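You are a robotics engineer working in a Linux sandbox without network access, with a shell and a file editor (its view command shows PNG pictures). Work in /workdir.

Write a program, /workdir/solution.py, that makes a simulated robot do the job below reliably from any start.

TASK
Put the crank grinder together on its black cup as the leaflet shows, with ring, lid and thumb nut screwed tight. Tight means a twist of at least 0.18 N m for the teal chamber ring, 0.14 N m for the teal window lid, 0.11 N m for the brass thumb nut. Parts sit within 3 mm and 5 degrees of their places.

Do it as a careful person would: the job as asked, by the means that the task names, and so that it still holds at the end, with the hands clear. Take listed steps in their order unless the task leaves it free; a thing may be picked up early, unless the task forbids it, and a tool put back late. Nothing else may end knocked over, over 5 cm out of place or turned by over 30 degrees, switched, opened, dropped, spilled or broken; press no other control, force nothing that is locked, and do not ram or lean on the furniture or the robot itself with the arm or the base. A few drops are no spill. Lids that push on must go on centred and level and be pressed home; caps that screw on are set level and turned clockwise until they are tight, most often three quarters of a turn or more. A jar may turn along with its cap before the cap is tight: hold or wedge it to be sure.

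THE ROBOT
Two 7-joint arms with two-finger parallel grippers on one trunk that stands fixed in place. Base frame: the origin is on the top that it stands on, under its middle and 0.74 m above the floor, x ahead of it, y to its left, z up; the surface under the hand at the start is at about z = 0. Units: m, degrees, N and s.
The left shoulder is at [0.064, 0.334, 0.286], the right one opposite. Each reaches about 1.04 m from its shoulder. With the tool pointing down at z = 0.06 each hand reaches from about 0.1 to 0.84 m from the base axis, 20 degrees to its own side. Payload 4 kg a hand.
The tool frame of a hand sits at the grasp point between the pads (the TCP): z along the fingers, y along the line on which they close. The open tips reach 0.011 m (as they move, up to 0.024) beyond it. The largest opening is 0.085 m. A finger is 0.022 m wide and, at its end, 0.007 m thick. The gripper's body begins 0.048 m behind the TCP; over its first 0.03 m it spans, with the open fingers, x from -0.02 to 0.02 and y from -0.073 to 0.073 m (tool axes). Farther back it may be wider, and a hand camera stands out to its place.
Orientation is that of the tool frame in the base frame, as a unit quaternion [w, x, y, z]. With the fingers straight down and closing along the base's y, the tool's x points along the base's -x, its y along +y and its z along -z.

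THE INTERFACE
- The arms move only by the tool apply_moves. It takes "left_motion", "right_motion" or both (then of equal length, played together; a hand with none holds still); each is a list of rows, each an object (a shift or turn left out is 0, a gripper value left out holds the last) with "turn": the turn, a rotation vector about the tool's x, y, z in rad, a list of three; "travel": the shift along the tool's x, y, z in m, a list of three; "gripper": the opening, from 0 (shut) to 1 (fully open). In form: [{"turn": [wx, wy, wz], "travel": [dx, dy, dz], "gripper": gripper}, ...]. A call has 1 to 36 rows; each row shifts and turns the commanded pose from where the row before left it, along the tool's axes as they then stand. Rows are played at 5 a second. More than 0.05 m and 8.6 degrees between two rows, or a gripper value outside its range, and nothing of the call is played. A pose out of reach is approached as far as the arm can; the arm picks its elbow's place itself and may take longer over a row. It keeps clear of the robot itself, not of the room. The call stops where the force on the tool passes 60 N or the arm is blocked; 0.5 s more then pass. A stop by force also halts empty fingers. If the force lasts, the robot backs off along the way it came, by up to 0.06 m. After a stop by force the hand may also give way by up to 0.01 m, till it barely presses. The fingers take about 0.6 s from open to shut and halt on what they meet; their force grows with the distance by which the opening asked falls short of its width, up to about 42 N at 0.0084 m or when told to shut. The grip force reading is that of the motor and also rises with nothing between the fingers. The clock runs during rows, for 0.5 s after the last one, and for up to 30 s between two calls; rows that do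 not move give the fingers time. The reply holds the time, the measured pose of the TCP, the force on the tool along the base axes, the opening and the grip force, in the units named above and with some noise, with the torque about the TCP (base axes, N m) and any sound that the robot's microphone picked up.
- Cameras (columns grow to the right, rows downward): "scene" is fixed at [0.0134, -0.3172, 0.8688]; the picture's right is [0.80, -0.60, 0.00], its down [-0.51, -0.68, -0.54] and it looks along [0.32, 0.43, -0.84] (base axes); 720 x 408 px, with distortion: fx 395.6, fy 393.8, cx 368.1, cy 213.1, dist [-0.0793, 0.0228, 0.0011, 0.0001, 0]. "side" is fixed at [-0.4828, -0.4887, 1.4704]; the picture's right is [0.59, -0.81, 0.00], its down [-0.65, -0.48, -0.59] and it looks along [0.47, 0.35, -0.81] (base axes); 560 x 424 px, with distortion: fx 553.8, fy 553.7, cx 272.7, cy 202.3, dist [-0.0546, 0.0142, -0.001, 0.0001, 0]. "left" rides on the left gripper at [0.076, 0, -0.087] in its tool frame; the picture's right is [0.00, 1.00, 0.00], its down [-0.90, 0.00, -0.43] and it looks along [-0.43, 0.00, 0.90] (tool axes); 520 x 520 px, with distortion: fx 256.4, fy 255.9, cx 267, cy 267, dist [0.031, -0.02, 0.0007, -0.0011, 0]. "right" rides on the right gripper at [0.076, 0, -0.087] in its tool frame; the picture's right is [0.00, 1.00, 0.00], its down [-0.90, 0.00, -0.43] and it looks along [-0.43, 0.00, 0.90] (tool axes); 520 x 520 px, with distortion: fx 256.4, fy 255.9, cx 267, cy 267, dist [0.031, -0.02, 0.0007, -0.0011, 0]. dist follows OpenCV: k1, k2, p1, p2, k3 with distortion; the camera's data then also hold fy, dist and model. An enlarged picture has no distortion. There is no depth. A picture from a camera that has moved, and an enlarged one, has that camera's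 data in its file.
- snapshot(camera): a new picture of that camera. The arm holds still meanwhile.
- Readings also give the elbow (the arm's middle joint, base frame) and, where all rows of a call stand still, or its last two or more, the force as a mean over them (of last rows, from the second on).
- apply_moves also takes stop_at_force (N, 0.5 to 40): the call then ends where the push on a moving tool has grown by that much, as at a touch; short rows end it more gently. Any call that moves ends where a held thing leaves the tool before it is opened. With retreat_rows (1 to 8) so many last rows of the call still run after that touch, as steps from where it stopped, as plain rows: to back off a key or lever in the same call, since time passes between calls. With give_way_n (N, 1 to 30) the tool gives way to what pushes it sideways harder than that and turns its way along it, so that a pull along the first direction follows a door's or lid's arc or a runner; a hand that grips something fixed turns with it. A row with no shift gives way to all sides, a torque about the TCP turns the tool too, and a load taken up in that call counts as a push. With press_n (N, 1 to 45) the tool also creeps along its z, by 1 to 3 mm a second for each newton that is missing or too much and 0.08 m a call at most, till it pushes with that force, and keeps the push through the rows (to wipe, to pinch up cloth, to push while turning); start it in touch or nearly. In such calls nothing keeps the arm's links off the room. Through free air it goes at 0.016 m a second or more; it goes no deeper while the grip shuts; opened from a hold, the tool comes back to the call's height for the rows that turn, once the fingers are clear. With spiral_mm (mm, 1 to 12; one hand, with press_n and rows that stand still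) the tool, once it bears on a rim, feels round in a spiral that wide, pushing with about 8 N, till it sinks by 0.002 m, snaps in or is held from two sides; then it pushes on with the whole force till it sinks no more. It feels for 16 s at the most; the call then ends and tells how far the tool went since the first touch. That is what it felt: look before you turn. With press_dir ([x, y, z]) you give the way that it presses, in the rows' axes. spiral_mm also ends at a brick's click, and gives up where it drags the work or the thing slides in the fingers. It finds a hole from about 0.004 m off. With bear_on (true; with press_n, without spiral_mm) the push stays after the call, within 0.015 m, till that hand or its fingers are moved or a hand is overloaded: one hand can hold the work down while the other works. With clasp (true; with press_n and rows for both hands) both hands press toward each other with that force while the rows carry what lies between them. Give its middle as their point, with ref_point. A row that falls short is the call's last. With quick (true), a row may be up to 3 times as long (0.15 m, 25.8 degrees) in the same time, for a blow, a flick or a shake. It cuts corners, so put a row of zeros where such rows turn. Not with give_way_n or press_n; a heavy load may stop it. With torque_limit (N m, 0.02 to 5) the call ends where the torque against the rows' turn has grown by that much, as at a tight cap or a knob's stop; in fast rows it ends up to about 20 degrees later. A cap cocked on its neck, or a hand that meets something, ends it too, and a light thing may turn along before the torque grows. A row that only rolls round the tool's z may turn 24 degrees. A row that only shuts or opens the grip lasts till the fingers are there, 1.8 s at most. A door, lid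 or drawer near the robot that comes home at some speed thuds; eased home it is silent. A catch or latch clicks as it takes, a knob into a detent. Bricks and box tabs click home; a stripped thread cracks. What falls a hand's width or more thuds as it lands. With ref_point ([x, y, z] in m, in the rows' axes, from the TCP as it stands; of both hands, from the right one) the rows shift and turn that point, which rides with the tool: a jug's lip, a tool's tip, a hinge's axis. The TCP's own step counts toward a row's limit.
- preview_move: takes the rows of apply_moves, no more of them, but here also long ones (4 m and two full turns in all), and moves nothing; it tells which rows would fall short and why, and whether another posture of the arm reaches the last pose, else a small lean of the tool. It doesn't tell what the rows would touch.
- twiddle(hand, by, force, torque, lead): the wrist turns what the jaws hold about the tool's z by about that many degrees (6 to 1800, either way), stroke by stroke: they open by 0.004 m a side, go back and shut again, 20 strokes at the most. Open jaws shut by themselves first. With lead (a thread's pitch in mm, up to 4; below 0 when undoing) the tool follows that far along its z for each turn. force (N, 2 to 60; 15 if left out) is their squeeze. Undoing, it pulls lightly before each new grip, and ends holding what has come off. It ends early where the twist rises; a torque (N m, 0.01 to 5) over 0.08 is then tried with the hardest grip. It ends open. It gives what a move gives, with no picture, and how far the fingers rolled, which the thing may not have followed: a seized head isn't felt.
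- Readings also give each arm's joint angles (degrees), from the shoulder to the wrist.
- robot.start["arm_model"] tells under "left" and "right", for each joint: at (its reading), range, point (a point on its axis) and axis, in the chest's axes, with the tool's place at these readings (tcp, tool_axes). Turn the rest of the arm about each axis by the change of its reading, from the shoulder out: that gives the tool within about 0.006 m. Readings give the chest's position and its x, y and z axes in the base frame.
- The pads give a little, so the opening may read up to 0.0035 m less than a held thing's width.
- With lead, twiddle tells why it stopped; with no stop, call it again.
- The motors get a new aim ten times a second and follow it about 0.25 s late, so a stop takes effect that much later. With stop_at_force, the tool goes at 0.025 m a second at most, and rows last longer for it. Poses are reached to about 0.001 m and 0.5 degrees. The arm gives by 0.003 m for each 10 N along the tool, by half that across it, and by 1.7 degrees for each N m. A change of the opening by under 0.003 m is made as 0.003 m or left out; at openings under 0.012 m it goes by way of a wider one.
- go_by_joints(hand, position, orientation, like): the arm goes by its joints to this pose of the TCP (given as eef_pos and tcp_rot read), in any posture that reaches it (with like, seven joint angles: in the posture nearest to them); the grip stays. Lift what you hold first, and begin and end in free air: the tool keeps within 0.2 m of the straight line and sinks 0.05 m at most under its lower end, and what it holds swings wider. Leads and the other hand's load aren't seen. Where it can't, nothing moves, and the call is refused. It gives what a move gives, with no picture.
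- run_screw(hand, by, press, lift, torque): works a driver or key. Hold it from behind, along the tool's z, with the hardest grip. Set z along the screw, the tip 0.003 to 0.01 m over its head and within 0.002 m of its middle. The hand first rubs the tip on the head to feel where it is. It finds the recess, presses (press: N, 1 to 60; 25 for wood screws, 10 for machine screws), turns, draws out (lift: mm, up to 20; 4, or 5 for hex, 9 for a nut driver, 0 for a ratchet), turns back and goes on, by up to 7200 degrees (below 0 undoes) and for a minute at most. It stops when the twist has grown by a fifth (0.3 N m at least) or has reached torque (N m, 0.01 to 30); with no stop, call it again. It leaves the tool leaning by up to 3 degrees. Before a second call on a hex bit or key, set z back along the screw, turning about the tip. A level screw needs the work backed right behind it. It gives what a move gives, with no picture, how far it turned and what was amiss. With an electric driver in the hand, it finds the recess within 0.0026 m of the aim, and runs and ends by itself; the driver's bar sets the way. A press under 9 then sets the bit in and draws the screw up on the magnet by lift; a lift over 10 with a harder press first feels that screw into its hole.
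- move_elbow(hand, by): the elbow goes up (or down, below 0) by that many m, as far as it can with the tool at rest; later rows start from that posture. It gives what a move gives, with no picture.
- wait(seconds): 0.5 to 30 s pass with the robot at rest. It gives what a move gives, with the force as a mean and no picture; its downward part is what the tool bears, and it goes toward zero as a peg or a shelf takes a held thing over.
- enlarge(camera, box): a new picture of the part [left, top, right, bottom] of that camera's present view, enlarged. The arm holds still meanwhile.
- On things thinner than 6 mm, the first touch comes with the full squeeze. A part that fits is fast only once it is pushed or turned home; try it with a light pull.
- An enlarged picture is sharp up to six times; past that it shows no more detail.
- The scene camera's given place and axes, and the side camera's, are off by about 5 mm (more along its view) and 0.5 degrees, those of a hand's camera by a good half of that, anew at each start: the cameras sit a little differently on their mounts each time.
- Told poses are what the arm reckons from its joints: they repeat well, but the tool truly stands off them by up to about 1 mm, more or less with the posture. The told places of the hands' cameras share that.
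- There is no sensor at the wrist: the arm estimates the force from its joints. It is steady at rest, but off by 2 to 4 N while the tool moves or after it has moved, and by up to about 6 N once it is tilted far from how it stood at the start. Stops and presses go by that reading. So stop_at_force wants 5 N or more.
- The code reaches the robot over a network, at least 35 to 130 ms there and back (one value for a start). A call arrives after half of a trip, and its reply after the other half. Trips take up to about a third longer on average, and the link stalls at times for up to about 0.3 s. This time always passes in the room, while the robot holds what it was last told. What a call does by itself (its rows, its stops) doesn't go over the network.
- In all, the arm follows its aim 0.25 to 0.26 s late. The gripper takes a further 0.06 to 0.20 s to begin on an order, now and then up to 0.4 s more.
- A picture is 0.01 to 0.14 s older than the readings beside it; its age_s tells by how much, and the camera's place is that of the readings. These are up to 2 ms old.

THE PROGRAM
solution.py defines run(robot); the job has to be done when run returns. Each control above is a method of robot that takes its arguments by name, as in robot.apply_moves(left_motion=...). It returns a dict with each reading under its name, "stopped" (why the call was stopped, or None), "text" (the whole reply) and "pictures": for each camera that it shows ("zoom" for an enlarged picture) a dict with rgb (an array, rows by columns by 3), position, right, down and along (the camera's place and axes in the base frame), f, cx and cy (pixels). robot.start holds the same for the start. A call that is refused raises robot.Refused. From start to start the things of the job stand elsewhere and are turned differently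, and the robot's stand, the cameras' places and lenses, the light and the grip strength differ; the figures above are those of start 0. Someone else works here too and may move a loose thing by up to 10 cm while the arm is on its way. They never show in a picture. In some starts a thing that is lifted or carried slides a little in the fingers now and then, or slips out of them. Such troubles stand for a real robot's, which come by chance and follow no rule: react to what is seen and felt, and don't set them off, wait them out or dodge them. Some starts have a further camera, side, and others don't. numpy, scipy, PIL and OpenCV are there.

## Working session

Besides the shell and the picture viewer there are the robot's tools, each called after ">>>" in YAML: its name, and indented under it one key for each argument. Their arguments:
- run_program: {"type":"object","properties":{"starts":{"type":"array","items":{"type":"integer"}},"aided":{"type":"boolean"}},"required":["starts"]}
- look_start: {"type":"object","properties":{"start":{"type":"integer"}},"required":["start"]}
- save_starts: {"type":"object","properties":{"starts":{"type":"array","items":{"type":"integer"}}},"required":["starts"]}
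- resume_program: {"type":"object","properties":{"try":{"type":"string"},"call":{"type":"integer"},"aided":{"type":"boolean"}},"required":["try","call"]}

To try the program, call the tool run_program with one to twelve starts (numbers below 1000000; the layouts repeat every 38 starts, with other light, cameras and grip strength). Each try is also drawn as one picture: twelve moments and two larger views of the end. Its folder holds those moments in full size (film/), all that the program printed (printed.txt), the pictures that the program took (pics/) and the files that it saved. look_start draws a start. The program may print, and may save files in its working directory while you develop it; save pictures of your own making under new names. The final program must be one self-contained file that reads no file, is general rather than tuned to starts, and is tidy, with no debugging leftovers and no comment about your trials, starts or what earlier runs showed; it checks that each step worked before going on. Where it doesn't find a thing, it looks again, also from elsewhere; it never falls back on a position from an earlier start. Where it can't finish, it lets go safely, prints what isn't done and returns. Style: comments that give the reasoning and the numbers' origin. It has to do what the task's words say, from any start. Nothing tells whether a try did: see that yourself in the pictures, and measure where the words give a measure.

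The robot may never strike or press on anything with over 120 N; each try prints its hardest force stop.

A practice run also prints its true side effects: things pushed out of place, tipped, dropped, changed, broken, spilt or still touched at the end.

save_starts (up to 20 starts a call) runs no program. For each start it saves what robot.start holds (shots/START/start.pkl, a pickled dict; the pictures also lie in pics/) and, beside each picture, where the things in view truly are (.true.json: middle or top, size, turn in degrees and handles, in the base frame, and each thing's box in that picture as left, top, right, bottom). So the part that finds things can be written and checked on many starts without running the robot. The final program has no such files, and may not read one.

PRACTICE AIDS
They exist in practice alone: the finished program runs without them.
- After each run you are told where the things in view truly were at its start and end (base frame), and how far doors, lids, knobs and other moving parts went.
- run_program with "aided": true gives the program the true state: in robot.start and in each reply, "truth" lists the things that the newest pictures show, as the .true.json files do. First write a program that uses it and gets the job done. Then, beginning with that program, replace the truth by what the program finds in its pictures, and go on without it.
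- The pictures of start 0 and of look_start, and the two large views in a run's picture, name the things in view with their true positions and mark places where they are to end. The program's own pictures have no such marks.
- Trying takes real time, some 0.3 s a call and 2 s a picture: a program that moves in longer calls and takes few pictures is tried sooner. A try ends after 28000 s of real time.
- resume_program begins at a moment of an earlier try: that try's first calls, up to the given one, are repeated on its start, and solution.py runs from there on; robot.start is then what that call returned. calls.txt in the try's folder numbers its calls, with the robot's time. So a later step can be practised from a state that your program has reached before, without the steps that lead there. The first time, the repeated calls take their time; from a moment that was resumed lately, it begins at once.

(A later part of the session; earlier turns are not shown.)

```bash
cd /workdir && ls -la . src dev runs && cat src/a_head.py src/c_arm.py
```

```text
.:
total 88
drwxr-xr-x  9 agent agent  4096 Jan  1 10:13 .
drwxr-xr-x 22 root  root   4096 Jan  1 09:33 ..
drwxr-xr-x  2 agent agent  4096 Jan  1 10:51 __pycache__
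drwxr-xr-x  2 agent agent  4096 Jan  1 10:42 dev
drwxr-xr-x  2 agent agent  4096 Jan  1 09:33 pics
drwxr-xr-x 18 agent agent  4096 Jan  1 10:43 runs
drwxr-xr-x 40 agent agent  4096 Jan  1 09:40 shots
-rw-r--r--  1 agent agent 45752 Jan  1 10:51 solution.py
drwxr-xr-x  2 agent agent  4096 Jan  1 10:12 src
drwxr-xr-x  3 agent agent  4096 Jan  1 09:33 start0

dev:
total 100
drwxr-xr-x 2 agent agent 4096 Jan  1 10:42 .
drwxr-xr-x 9 agent agent 4096 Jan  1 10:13 ..
-rw-r--r-- 1 agent agent  667 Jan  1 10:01 aid.py
-rwxr-xr-x 1 agent agent  175 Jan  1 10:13 build.sh
-rw-r--r-- 1 agent agent 1749 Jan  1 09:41 e1.py
-rw-r--r-- 1 agent agent 2439 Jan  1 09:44 e2.py
-rw-r--r-- 1 agent agent 3587 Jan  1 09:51 e3.py
-rw-r--r-- 1 agent agent 3811 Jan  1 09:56 e4.py
-rw-r--r-- 1 agent agent 2121 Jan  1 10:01 e5.py
-rw-r--r-- 1 agent agent  707 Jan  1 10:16 e6.py
-rw-r--r-- 1 agent agent 1003 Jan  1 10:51 e7.py
-rw-r--r-- 1 agent agent 1206 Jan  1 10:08 fit1.py
-rw-r--r-- 1 agent agent 3954 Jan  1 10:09 fit2.py
-rw-r--r-- 1 agent agent 1852 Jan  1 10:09 fit3.py
-rw-r--r-- 1 agent agent 2478 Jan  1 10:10 fit4.py
-rw-r--r-- 1 agent agent 3097 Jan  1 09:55 kin0.py
-rw-r--r-- 1 agent agent 2584 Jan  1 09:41 lib0.py
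-rw-r--r-- 1 agent agent  837 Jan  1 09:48 mont.py
-rw-r--r-- 1 agent agent  870 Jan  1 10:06 off.py
-rw-r--r-- 1 agent agent  958 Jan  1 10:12 t_cal.py
-rw-r--r-- 1 agent agent  871 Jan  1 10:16 t_held.py
-rw-r--r-- 1 agent agent  950 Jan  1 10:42 t_mut.py
-rw-r--r-- 1 agent agent 9598 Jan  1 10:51 x_base.py

runs:
total 72
drwxr-xr-x 18 agent agent 4096 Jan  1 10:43 .
drwxr-xr-x  9 agent agent 4096 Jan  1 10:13 ..
drwxr-xr-x  4 agent agent 4096 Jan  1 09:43 003_start0
drwxr-xr-x  4 agent agent 4096 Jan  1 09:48 004_start0
drwxr-xr-x  4 agent agent 4096 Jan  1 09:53 005_start0
drwxr-xr-x  4 agent agent 4096 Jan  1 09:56 006_start0
drwxr-xr-x  4 agent agent 4096 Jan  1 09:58 007_start0
drwxr-xr-x  4 agent agent 4096 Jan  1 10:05 008_start18
drwxr-xr-x  4 agent agent 4096 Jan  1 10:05 008_start4
drwxr-xr-x  4 agent agent 4096 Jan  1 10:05 008_start9
drwxr-xr-x  4 agent agent 4096 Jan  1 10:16 009_start4
drwxr-xr-x  4 agent agent 4096 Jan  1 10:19 010_start4
drwxr-xr-x  4 agent agent 4096 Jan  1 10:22 011_start4
drwxr-xr-x  4 agent agent 4096 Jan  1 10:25 012_start4
drwxr-xr-x  4 agent agent 4096 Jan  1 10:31 013_start4
drwxr-xr-x  4 agent agent 4096 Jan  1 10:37 014_start4
drwxr-xr-x  4 agent agent 4096 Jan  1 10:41 015_start4
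drwxr-xr-x  4 agent agent 4096 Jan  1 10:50 016_start4

src:
total 52
drwxr-xr-x 2 agent agent 4096 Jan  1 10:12 .
drwxr-xr-x 9 agent agent 4096 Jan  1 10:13 ..
-rw-r--r-- 1 agent agent 2753 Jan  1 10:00 a_head.py
-rw-r--r-- 1 agent agent 7383 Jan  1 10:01 c_arm.py
-rw-r--r-- 1 agent agent 8500 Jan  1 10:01 d_rig.py
-rw-r--r-- 1 agent agent 9676 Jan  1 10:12 e_view.py
-rw-r--r-- 1 agent agent 2848 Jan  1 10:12 f_parts.py
-rw-r--r-- 1 agent agent 3324 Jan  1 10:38 g_eyes.py
"""Assemble the crank grinder on its black cup."""
from collections import namedtuple

import cv2
import numpy as np
from scipy.optimize import least_squares
from scipy.spatial.transform import Rotation

MM = 0.001
UP = np.array([0.0, 0.0, 1.0])
HANDS = ("left", "right")
OTHER = {"left": "right", "right": "left"}


class Trouble(Exception):
    """A step did not work out; the caller may look again and repeat it."""


class Slipped(Trouble):
    """The held part has left the fingers."""


# ---------------------------------------------------------------- geometry

def vec(*values):
    return np.array(values, float)


def norm(v):
    return np.linalg.norm(v, axis=-1)


def wrap(angle, period=360.0):
    return (angle + period / 2) % period - period / 2


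def heading(v):
    return np.degrees(np.arctan2(v[..., 1], v[..., 0]))


def toward(yaw):
    """Level unit vector(s) with the given heading in degrees."""
    a = np.radians(yaw)
    return np.stack([np.cos(a), np.sin(a), np.zeros_like(a)], -1)


def rotation(rotvec):
    """Matrices for an array of rotation vectors (rad)."""
    rotvec = np.array(rotvec, float)
    return Rotation.from_rotvec(rotvec.reshape(-1, 3)).as_matrix().reshape(rotvec.shape + (3,))


def rotvec(matrix):
    return Rotation.from_matrix(matrix.reshape(-1, 3, 3)).as_rotvec().reshape(matrix.shape[:-1])


def spin(yaw):
    return rotation(np.radians(yaw)[..., None] * UP)


def apply(matrix, v):
    return np.einsum("...ij,...j->...i", matrix, v)


# A tool pose is six numbers: the TCP, the yaw in degrees (the heading of the tool's x, where the
# camera sits) and the level rotation vector, in degrees, by which the tool leans from straight
# down. Yaw is never wrapped, so a straight line between two poses says which way the wrist rolls.
DOWN = np.diag([1.0, -1.0, -1.0])


def pose_at(point, yaw, pitch=0.0):
    """A positive pitch swings the fingers toward the camera's side and the wrist away from it."""
    return np.r_[point, yaw, -pitch * toward(yaw + 90.0)[:2]]


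def axes_of(pose):
    lean = np.concatenate([pose[..., 4:6], np.zeros_like(pose[..., :1])], -1)
    return rotation(np.radians(lean)) @ spin(pose[..., 3]) @ DOWN


def pose_of(point, axes):
    hinge = np.cross(-UP, axes[:, 2])
    lean = hinge * np.arctan2(norm(hinge), -axes[2, 2]) / max(norm(hinge), 1e-12)
    return np.r_[point, heading(rotation(-lean) @ axes[:, 0]), np.degrees(lean[:2])]


def shifted(pose, shift):
    return pose + np.r_[shift, 0.0, 0.0, 0.0]


def reach(gap):
    """How far the finger tips stand beyond the TCP: 11 mm when open, and more as the 57.5 mm
    links swing in (24 mm when shut, as the robot's description says)."""
    return 0.011 + np.sqrt(0.0575 ** 2 - (gap / 2 - 0.0056) ** 2) - 0.044


# ---------------------------------------------------------------- arms and obstacles

class Arm:
    """Kinematics of one arm from the robot's own model, for whole arrays of postures at once."""

    def __init__(self, start, hand):
        model = start["arm_model"][hand]
        chest, origin = np.array(start["chest axes"]).T, np.array(start["chest position"])
        self.at, self.range = np.array(model["at"]), np.array(model["range"])
        self.points = np.array(model["point"]) @ chest.T + origin
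        self.axes = np.array(model["axis"]) @ chest.T
        self.axes /= norm(self.axes)[:, None]
        self.tcp = chest @ model["tcp"] + origin
        self.tool = chest @ np.array(model["tool_axes"]).T
        # With all joints at zero the arm points straight up: that shows the lengths of upper
        # arm, forearm and hand, and the sense in which each joint counts.
        tcp, self.zero_tool, points, axes = self.forward(np.zeros(7))
        self.sense = np.sign(axes[:, 1] + axes[:, 2])
        self.shoulder = np.r_[points[0, :2], points[1, 2]]
        self.lengths = np.diff([points[1, 2], points[3, 2], points[5, 2], tcp[2]])

    def forward(self, q):
        """TCP, tool axes, and a point and the direction of each joint's axis."""
        turns = rotation(np.radians(q - self.at)[..., None] * self.axes)
        total, shift = np.broadcast_to(np.eye(3), q.shape[:-1] + (3, 3)), np.zeros(q.shape[:-1] + (3,))
        points, axes = [], []
        for i in range(7):
            points.append(total @ self.points[i] + shift)
            axes.append(total @ self.axes[i])
            total = total @ turns[..., i, :, :]
            shift = points[-1] - total @ self.points[i]
        return total @ self.tcp + shift, total @ self.tool, np.stack(points, -2), np.stack(axes, -2)

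    def upright(self, poses):
        """Joint angles with the elbow straight up, good to a degree or two; NaN out of reach."""
        upper, fore, hand = self.lengths
        tool = axes_of(poses)
        wrist = poses[..., :3] - hand * tool[..., 2] - self.shoulder
        span = norm(wrist)
        with np.errstate(invalid="ignore"):
            elbow = np.arccos((span ** 2 - upper ** 2 - fore ** 2) / (2 * upper * fore))
        swing = np.arctan2(wrist[..., 1], wrist[..., 0])
        lift = np.arccos(wrist[..., 2] / span) - np.arctan2(fore * np.sin(elbow), upper + fore * np.cos(elbow))
        forearm = spin(np.degrees(swing)) @ rotation(np.nan_to_num(lift + elbow)[..., None] * vec(0, 1, 0))
        rest = np.swapaxes(forearm, -1, -2) @ tool @ self.zero_tool.T
        angles = [swing, lift, 0 * swing, elbow, np.arctan2(rest[..., 1, 2], rest[..., 0, 2]),
                  np.arccos(np.clip(rest[..., 2, 2], -1, 1)), np.arctan2(rest[..., 2, 1], -rest[..., 2, 0])]
        return np.degrees(np.stack(angles, -1)) * self.sense

    def follow(self, q, paths):
        """Joint angles along paths (path, step, 6). apply_moves makes the least joint motion
        for each step, so the same rule foretells its postures; NaN where it would fall short."""
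        q = np.tile(q, (len(paths), 1))
        tools, out = axes_of(paths), np.empty(paths.shape[:2] + (7,))
        lost = np.zeros(len(paths), bool)
        for k in range(paths.shape[1]):
            for _ in range(2):
                tcp, tool, points, axes = self.forward(q)
                error = np.concatenate([paths[:, k, :3] - tcp, rotvec(tools[:, k] @ np.swapaxes(tool, 1, 2))], 1)
                jac = np.concatenate([np.cross(axes, tcp[:, None] - points), axes], 2)
                gain = np.linalg.solve(np.swapaxes(jac, 1, 2) @ jac + 1e-4 * np.eye(6), error[..., None])
                q = q + np.degrees(jac @ gain)[..., 0]
            lost |= norm(error[:, :3]) > 0.01
            out[:, k] = np.where(lost[:, None], np.nan, q)
        return out

    def slack(self, q):
        """Degrees to the nearest joint limit. A nearly straight elbow or wrist counts as a limit
        too: there the joints have to race for the tool to keep its line."""
        room = np.minimum(q - self.range[:, 0], self.range[:, 1] - q).min(-1)
        return np.nan_to_num(np.minimum(room, np.minimum(q[..., 3] - 20, np.abs(q[..., 5]) - 4)), nan=-99.0)

    def balls(self, q, gap):
        """Centres and radii of balls that cover hand, forearm and upper arm."""
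        tcp, tool, points, _ = self.forward(np.nan_to_num(q))
        hand = hand_balls(gap)
        share = np.linspace(0, 1, 6)[1:, None]
        wrist, elbow = points[..., 5:6, :], points[..., 3:4, :]
        centres = [tcp[..., None, :] + hand[:, :3] @ np.swapaxes(tool, -1, -2),
                   wrist + share * (elbow - wrist), elbow + share * (self.shoulder - elbow)]
        return np.concatenate(centres, -2), np.r_[hand[:, 3], [0.052] * 5, [0.062] * 5]


def hand_balls(gap):
    """x, y, z and radius in the tool frame, measured on pictures that one hand took of the other."""
    tip, balls = reach(gap), []
    for side in (-1, 1):
        balls += [(x, side * (gap / 2 + 0.004), tip - 0.005, 0.005) for x in (-0.006, 0.006)]
        balls += [(x, side * (gap / 2 + 0.007), tip - back, 0.008) for x in (-0.004, 0.004) for back in (0.015, 0.028)]
        balls += [(0, side * (gap / 2 + 0.013), tip - 0.052, 0.02),
                  (0, side * (0.042 + gap / 6), -0.058, 0.02), (0, side * (0.042 + gap / 6), -0.08, 0.02),
                  (0.058, side * 0.022, -0.15, 0.03)]
    balls += [(0, 0, -0.072, 0.026), (-0.04, 0, -0.098, 0.027), (0.083, 0, -0.097, 0.023), (0.055, 0, -0.113, 0.012)]
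    balls += [(0, 0, z, 0.042) for z in (-0.12, -0.16, -0.21)] + [(0, 0, z, 0.05) for z in (-0.26, -0.31)]
    return np.array(balls)


# An obstacle is a function that gives the distance of points from its surface.

def outside(*excess):
    excess = np.stack(excess)
    return np.linalg.norm(np.maximum(excess, 0), axis=0) + np.minimum(excess.max(0), 0)


def drum(centre, radius, height):
    return lambda p: outside(norm(p[..., :2] - centre[:2]) - radius, p[..., 2] - height)


def block(centre, yaw, size):
    def distance(p):
        excess = np.abs((p - centre) @ spin(yaw)) - np.array(size) / 2
        return outside(*np.moveaxis(excess, -1, 0))
    return distance


def rod(a, b, radius):
    def distance(p):
        share = np.clip((p - a) @ (b - a) / norm(b - a) ** 2, 0, 1)
        return norm(p - a - share[..., None] * (b - a)) - radius
    return distance


# The leaflet is a 420 x 297 mm board that leans back by 27 degrees on a stand 193 mm deep.
BOARD_WIDTH, BOARD_LENGTH, BOARD_LEAN, BOARD_DEPTH = 0.42, 0.297, np.radians(27), 0.193


def easel(foot, yaw):
    """foot: the middle of the board's lower edge; yaw: the heading from its face to its back."""
    def distance(p):
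        back, side, up = np.moveaxis((p - foot) @ spin(yaw), -1, 0)
        return outside(up * np.sin(BOARD_LEAN) - back * np.cos(BOARD_LEAN), back - BOARD_DEPTH,
                       np.abs(side) - BOARD_WIDTH / 2, up - BOARD_LENGTH * np.cos(BOARD_LEAN))
    return distance


# The robot's trunk, measured on pictures: a round foot, a neck, a flat bracket and a pole that leans back.
TRUNK = [drum(vec(0, 0), 0.053, 0.037), drum(vec(0, 0), 0.038, 0.08),
         block(vec(-0.018, 0, 0.086), 0.0, (0.178, 0.058, 0.03)), rod(vec(0, 0, 0.09), vec(-0.14, 0, 0.7), 0.024),
         rod(vec(-0.14, 0, 0.7), vec(-0.08, 0, 0.95), 0.07)]
```

```bash
cd /workdir && cat src/d_rig.py src/e_view.py
```

```text
# ---------------------------------------------------------------- moving

FULL_GAP = 0.085
SHUT = 0.0


def opening(gap):
    return float(np.clip(gap / FULL_GAP, 0.0, 1.0))


def polyline(corners, step, turn=8.0):
    """Poses along straight legs, at most `step` and `turn` degrees apart. Each corner comes twice,
    so that the arm, which follows 0.25 s late, does not cut it."""
    poses = []
    for a, b in zip(corners[:-1], corners[1:]):
        d = b - a
        count = int(np.ceil(max(norm(d[:3]) / step, (abs(d[3]) + norm(d[4:])) / turn, 1e-6)))
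        poses += [a] * bool(poses) + list(np.linspace(a, b, count + 1)[1:])
    return np.array(poses)


def rows_along(start, poses):
    poses = np.vstack([start, poses])
    tools = axes_of(poses)
    back = np.swapaxes(tools[:-1], 1, 2)
    return [{"travel": t.tolist(), "turn": w.tolist()}
            for t, w in zip(apply(back, np.diff(poses[:, :3], axis=0)), rotvec(back @ tools[1:]))]


class Rig:
    """The robot's readings, and motion that keeps clear of the obstacles it is told about."""

    def __init__(self, robot):
        self.robot = robot
        self.state = dict(robot.start)
        self.arms = {hand: Arm(robot.start, hand) for hand in HANDS}
        # Each arm stands on a column of 47 mm radius with the shoulder's housing on top.
        self.body = TRUNK + [drum(arm.shoulder, 0.05, 0.3) for arm in self.arms.values()]
        self.housings = [rod(arm.shoulder - 0.06 * UP, arm.shoulder, 0.072) for arm in self.arms.values()]
        self.random = np.random.default_rng(0)

    def call(self, name, **arguments):
        try:
            reply = getattr(self.robot, name)(**arguments)
        except self.robot.Refused as refusal:
            raise Trouble(f"{name} was refused: {refusal}") from None
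        self.state.update(reply)
        return reply

    def pose(self, hand):
        w, x, y, z = self.state[hand + "_tcp_rot"]
        return pose_of(np.array(self.state[hand + "_eef_pos"]), Rotation.from_quat([x, y, z, w]).as_matrix())

    def joints(self, hand):
        return np.array(self.state[hand + "_joint angles"])

    def gap(self, hand):
        return float(np.clip(self.state[hand + "_finger_gap"], 0.0, FULL_GAP))

    def play(self, hand, rows, **options):
        """Plays rows, 36 to a call. Returns why they stopped early, or None."""
        for first in range(0, len(rows), 36):
            stopped = self.call("apply_moves", **{hand + "_motion": rows[first:first + 36]}, **options)["stopped"]
            if stopped and "left the tool" in stopped:
                raise Slipped(stopped)
            if stopped:
                return stopped
        return None

    def line(self, hand, goal, step=0.02, **options):
        """Straight to a nearby pose, rolling the short way round."""
        start = self.pose(hand)
        start[3] = goal[3] - wrap(goal[3] - start[3])
        return self.play(hand, rows_along(start, polyline([start, goal], step)), **options)

    def shift(self, hand, by, step=0.02, **options):
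        return self.line(hand, shifted(self.pose(hand), by), step, **options)

    def set_gap(self, hand, gap):
        self.play(hand, [{"gripper": opening(gap)}])

    def clearance(self, hand, q, gap, obstacles, load=None, other=None):
        """Least distance, for each posture, of the arm and its load (balls in the tool frame)
        from the obstacles, the table, the robot's body and the other arm (joints, gap)."""
        arm = self.arms[hand]
        centres, radii = arm.balls(q, gap)
        if load is not None:
            tcp, tool, _, _ = arm.forward(np.nan_to_num(q))
            centres = np.concatenate([tcp[..., None, :] + load[:, :3] @ np.swapaxes(tool, -1, -2), centres], -2)
            radii = np.r_[load[:, 3], radii]
        # The upper arm starts at its own shoulder, so it is left out against the body.
        low, low_radii = centres[..., :-5, :], radii[:-5]
        gaps = [(obstacle(low) - low_radii).min(-1) for obstacle in obstacles + self.body + self.housings]
        gaps.append((TRUNK[-2](centres) - radii).min(-1))
        # The table's height is known to a millimetre, so it needs less room than what was seen.
        gaps.append((low[..., 2] - low_radii).min(-1) + 0.012)
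        if other is not False:
            others, other_radii = self.arms[OTHER[hand]].balls(*(other or (self.joints(OTHER[hand]), self.gap(OTHER[hand]))))
            squares = (centres ** 2).sum(-1)[..., None] + (others ** 2).sum(-1) - 2 * centres @ others.T
            gaps.append((np.sqrt(np.abs(squares)) - radii[:, None] - other_radii).min((-1, -2)))
        return np.min(gaps, 0)

    def reachable(self, hand, start, poses):
        """The robot's own check, which also knows how far it keeps from itself."""
        picked = poses[np.unique(np.linspace(0, len(poses) - 1, 36).round().astype(int))]
        return "every row is in reach" in self.call("preview_move", **{hand + "_motion": rows_along(start, picked)})["text"]

    def routes(self, start, goal, attempt):
        """Corners of candidate paths: first straight and over the top, then by random detours."""
        middle = (start + goal) / 2
        top = max(start[2], goal[2])
        raised = lambda pose, z: np.r_[pose[:2], z, pose[3:]]
        if attempt == 0:
            yield [start, goal]
            for z in top + vec(0.0, 0.04, 0.1, 0.2):
                yield [start, raised(start, z), raised(goal, z), goal]
            return
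        for _ in range(25):
            scatter = self.random.normal(size=6) * vec(0.05, 0.05, 0, 25, 4, 4) * attempt
            via = raised(middle + scatter, min(start[2], goal[2]) + self.random.choice([0, 0.03, 0.08, 0.16]) * attempt)
            z = max(via[2], top)
            yield [start, via, goal]
            yield [start, raised(start, z), raised(via, z), raised(goal, z), goal]

    def plan(self, hand, goal, obstacles, load=None, then=(), step=0.04, margin=0.015, attempts=4):
        """Poses of a clear path to the goal from which the poses `then` can be reached in turn, or None."""
        arm, start, gap = self.arms[hand], self.pose(hand), self.gap(hand)
        goals = [goal + vec(0, 0, 0, 360 * k, 0, 0) for k in range(-2, 3) if abs(goal[3] + 360 * k - start[3]) < 400]
        slack_now = arm.slack(self.joints(hand))
        for attempt in range(attempts):
            routes = [route for end in goals for route in self.routes(start, end, attempt)]
            paths = [np.vstack([start, polyline(route, 0.02)]) for route in routes]
            tails = [polyline([path[-1]] + [pose + path[-1] - goal for pose in then], 0.03) if then else path[-1:]
                     for path in paths]
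            count = max(len(path) + len(tail) for path, tail in zip(paths, tails))
            poses = np.array([np.vstack([path, tail] + [tail[-1]] * (count - len(path) - len(tail)))
                              for path, tail in zip(paths, tails)])
            joints = arm.follow(self.joints(hand), poses)
            costs = []
            for index in np.flatnonzero(arm.slack(joints).min(1) > min(2.5, slack_now - 0.5)):
                path = paths[index]
                clear = self.clearance(hand, joints[index, :len(path)], gap, obstacles, load)
                # A path that begins or ends in a tight spot has to gain room as it leaves the spot.
                need = np.minimum.reduce([np.full(len(path), margin)] + [
                    clear[end] - 0.002 + 0.1 * norm(path[:, :3] - path[end, :3]) for end in (0, -1)])
                if (clear >= need).all() and clear[-1] > 0:
                    # Height costs extra with a load: what slips from low down stays upright.
                    height = 0 if load is None else 600 * path[:, 2].mean()
                    costs.append((len(path) + height, index))
            for _, index in sorted(costs)[:3]:
                if self.reachable(hand, start, poses[index, 1:]):
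                    return polyline(routes[index], step)
        return None

    def travel(self, hand, goal, obstacles, load=None, then=(), **options):
        step = 0.04 if load is None else 0.025
        path = self.plan(hand, goal, obstacles, load, then, step, **options)
        if path is None:
            raise Trouble(f"the {hand} arm finds no clear way")
        stopped = self.play(hand, rows_along(self.pose(hand), path))
        if stopped or norm(self.pose(hand)[:3] - goal[:3]) > 0.005:
            raise Trouble(f"the {hand} arm fell short ({stopped})")


# ---------------------------------------------------------------- pictures and outlines

class View:
    """A picture with its camera. For a hand camera, `tool` is the hand's pose and `mount` the
    camera's error on it: a shift (m) and a turn (rad), both in the tool's axes."""

    def __init__(self, picture, tool=None, mount=None):
        self.picture, self.tool = picture, tool
        self.rgb = np.asarray(picture["rgb"])
        self.size = vec(*self.rgb.shape[1::-1])
        self.focal = vec(picture["f"], picture.get("fy", picture["f"]))
        self.middle = vec(picture["cx"], picture["cy"])
        self.dist = picture.get("dist")
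        self.remount(np.zeros(6) if mount is None else mount)

    def remount(self, mount):
        tool = np.eye(3) if self.tool is None else axes_of(self.tool)
        self.origin = self.picture["position"] + tool @ mount[:3]
        self.axes = rotation(tool @ mount[3:]) @ np.array([self.picture[k] for k in ("right", "down", "along")]).T

    def project(self, points):
        local = (points - self.origin) @ self.axes
        xy = local[..., :2] / np.maximum(local[..., 2:], 1e-3)
        if self.dist is not None:
            k1, k2, p1, p2, k3 = self.dist
            x, y = xy[..., 0], xy[..., 1]
            # Beyond the picture's corners the lens polynomial would fold back into the picture.
            r2 = np.minimum(x * x + y * y, 2.5)
            xy = xy * (1 + r2 * (k1 + r2 * (k2 + r2 * k3)))[..., None] + np.stack(
                [2 * p1 * x * y + p2 * (r2 + 2 * x * x), p1 * (r2 + 2 * y * y) + 2 * p2 * x * y], -1)
        return xy * self.focal + self.middle

    def shows(self, pixels, border=0):
        return ((pixels >= border) & (pixels <= self.size - 1 - border)).all(-1)

    def scale(self, point):
        """Pixels to a metre at that point."""
        return self.focal[0] / ((point - self.origin) @ self.axes[:, 2])


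def sample(image, pixels):
    return cv2.remap(image, pixels.astype(np.float32), None, cv2.INTER_LINEAR, borderMode=cv2.BORDER_REPLICATE)


class Spot(namedtuple("Spot", "point axes")):
    """Where a part is: the middle of its underside, and its axes (z up when it stands upright)."""

    def moved(self, change):
        return Spot(self.point + change[:3], rotation(change[3:]) @ self.axes)

    def place(self, local):
        return self.point + local @ self.axes.T

    def within(self, pose):
        """The same spot in the frame of a tool pose."""
        tool = axes_of(pose)
        return Spot((self.point - pose[:3]) @ tool, tool.T @ self.axes)

    def carried(self, pose):
        """The reverse of `within`."""
        tool = axes_of(pose)
        return Spot(pose[:3] + tool @ self.point, tool @ self.axes)

    @property
    def tilt(self):
        return np.degrees(np.arccos(np.clip(self.axes[2, 2], -1, 1)))

    @property
    def yaw(self):
        return heading(self.axes[:, 0])


def standing(point, yaw=0.0):
    return Spot(np.array(point, float), spin(yaw))


class Shape:
    """The edges of a part and the solids that can hide them, in mm from the middle of its underside.
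    circles: (radius, z[, x]); lines: (x, y, z, x, y, z); tubes: (inner, outer, low, high[, x])."""

    def __init__(self, circles=(), tubes=(), lines=()):
        points, tangents, groups = [], [], []
        for radius, z, *x in circles:
            around = np.linspace(0, 360, int(24 + 3 * radius), endpoint=False)
            points.append(radius * toward(around) + vec(sum(x), 0, z))
            tangents.append(toward(around + 90))
        for line in lines:
            a, b = vec(*line[:3]), vec(*line[3:])
            points.append(np.linspace(a, b, int(3 + 1.5 * norm(b - a)))[1:-1])
            tangents.append(np.tile((b - a) / norm(b - a), (len(points[-1]), 1)))
        self.group = np.concatenate([np.full(len(p), i) for i, p in enumerate(points)])
        self.points, self.tangents = np.concatenate(points) * MM, np.concatenate(tangents)
        self.tubes = np.array([list(tube) + [0] * (5 - len(tube)) for tube in tubes]).reshape(-1, 5) * MM

    def visible(self, view, spot, gap=None):
        """Which edge points neither the part itself nor the fingers (at this gap) hide."""
        sight = (view.origin - spot.point) @ spot.axes - self.points
        rays = self.points[:, None] + (sight / norm(sight)[:, None])[:, None] * np.arange(0.7, 50, 0.7)[:, None] * MM
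        hidden = np.zeros(rays.shape[:2], bool)
        for inner, outer, low, high, x in self.tubes:
            radius = np.hypot(rays[..., 0] - x, rays[..., 1])
            hidden |= (radius >= inner) & (radius < outer) & (rays[..., 2] > low) & (rays[..., 2] < high)
        if gap is not None:
            x, y, z = np.moveaxis((spot.place(rays) - view.tool[:3]) @ axes_of(view.tool), -1, 0)
            hidden |= (np.abs(x) < 0.012) & (np.abs(np.abs(y) - gap / 2 - 0.007) < 0.0077) & (z < reach(gap) + MM)
        return ~hidden.any(1) & view.shows(view.project(spot.place(self.points)), 3)


class Tracer:
    """Lays a shape's edges on the edges in one picture."""

    def __init__(self, view, shape, gap=None):
        self.view, self.shape, self.gap = view, shape, gap
        # A logarithm makes the faint edges of black parts count like those of bright ones.
        self.image = cv2.GaussianBlur(np.log(view.rgb.astype(np.float32) + 20), (0, 0), 1.0)

    def profiles(self, spot, width):
        """For each visible edge point the picture's edge strength along its normal, a pixel apart."""
        index = np.flatnonzero(self.shape.visible(self.view, spot, self.gap))
        if len(index) < 12:
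            raise Trouble("the part is out of the picture")
        points = self.shape.points[index]
        pixels = self.view.project(spot.place(points))
        along = self.view.project(spot.place(points + 0.1 * MM * self.shape.tangents[index])) - pixels
        along /= norm(along)[:, None]
        normals = along[:, ::-1] * vec(1, -1)
        across = pixels[:, None] + np.arange(-width - 1, width + 2)[:, None] * normals[:, None]
        values = sum(sample(self.image, across + k * along[:, None]) for k in (-2, 0, 2)) / 3
        return index, pixels, normals, norm(values[:, 2:] - values[:, :-2]) / 2

    def search(self, spot, radius):
        """The shift across the part's axis, up to `radius`, that puts most of its edges on edges."""
        scale = self.view.scale(spot.point)
        width = int(radius * scale * 1.1) + 2
        index, pixels, normals, strength = self.profiles(spot, width)
        strength = np.minimum(strength, 0.12) ** 0.5
        steps = np.arange(-radius, radius, 1.5 / scale)
        grid = np.stack(np.meshgrid(steps, steps), -1).reshape(-1, 2)
        grid = grid[norm(grid) <= radius]
        points = spot.place(self.shape.points[index])
        slopes = np.array([((self.view.project(points + MM * axis) - pixels) * normals).sum(1) / MM for axis in spot.axes.T[:2]])
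        columns = np.clip(np.rint(grid @ slopes).astype(int) + width, 0, 2 * width)
        score = strength[np.arange(len(index)), columns].mean(1)
        return Spot(spot.point + spot.axes[:, :2] @ grid[score.argmax()], spot.axes), score.max()

    def match(self, spot, width):
        """Pairs each edge point with the strongest picture edge near it, to a part of a pixel."""
        index, pixels, normals, strength = self.profiles(spot, int(2 * width) + 1)
        left, mid, right = strength[:, :-2], strength[:, 1:-1], strength[:, 2:]
        offsets = np.arange(mid.shape[1]) - mid.shape[1] // 2
        peaks = np.where((mid > left) & (mid >= right) & (mid > 0.012), mid ** 0.5, 0) * np.exp(-0.5 * (offsets / width) ** 2)
        pick = np.arange(len(index)), peaks.argmax(1)
        found = peaks[pick] > 0
        a, b, c = left[pick][found], mid[pick][found], right[pick][found]
        offset = offsets[pick[1]][found] + 0.5 * (a - c) / (a - 2 * b + c)
        self.seen, self.index, self.normals = len(index), index[found], normals[found]
        self.targets = pixels[found] + offset[:, None] * self.normals
        self.weights = np.minimum(b / 0.05, 1.0) ** 0.5

    def misses(self, spot):
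        return ((self.view.project(spot.place(self.shape.points[self.index])) - self.targets) * self.normals).sum(1)

    def support(self, spot):
        """The share of the visible edge points that lie on a picture edge."""
        self.match(spot, 1.5)
        return (self.weights * (np.abs(self.misses(spot)) < 1.3)).sum() / self.seen


def solve(residuals, spread):
    """Robust least squares for a change whose entries are expected within `spread` (0: fixed)."""
    spread = np.array(spread, float)
    free = np.eye(len(spread))[spread > 0] * spread
    x = np.zeros(len(free))
    # The first round takes all points alike; later ones discount those that lie far off.
    for scale in (30.0, 2.0, 1.0, 1.0, 1.0):
        misses = residuals(x @ free)
        jac = np.array([residuals((x + 0.01 * unit) @ free) - misses for unit in np.eye(len(x))]).T / 0.01
        # Edge points err in runs, not one by one: ten of them count as one good to half a pixel.
        weights = 0.4 / (1 + (misses / scale) ** 2)
        x = x - np.linalg.solve(jac.T @ (weights[:, None] * jac) + np.eye(len(x)), jac.T @ (weights * misses) + x)
    return x @ free


def refine(tracer, start, spread, widths=(5, 3, 2, 1.5), first=None):
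    """The spot near `start` (within `spread`: shift in m, turn in rad) that fits the picture best."""
    spot = first or start
    for width in widths:
        tracer.match(spot, width)
        spot = start.moved(solve(lambda change: tracer.weights * tracer.misses(start.moved(change)), spread))
    return spot
```

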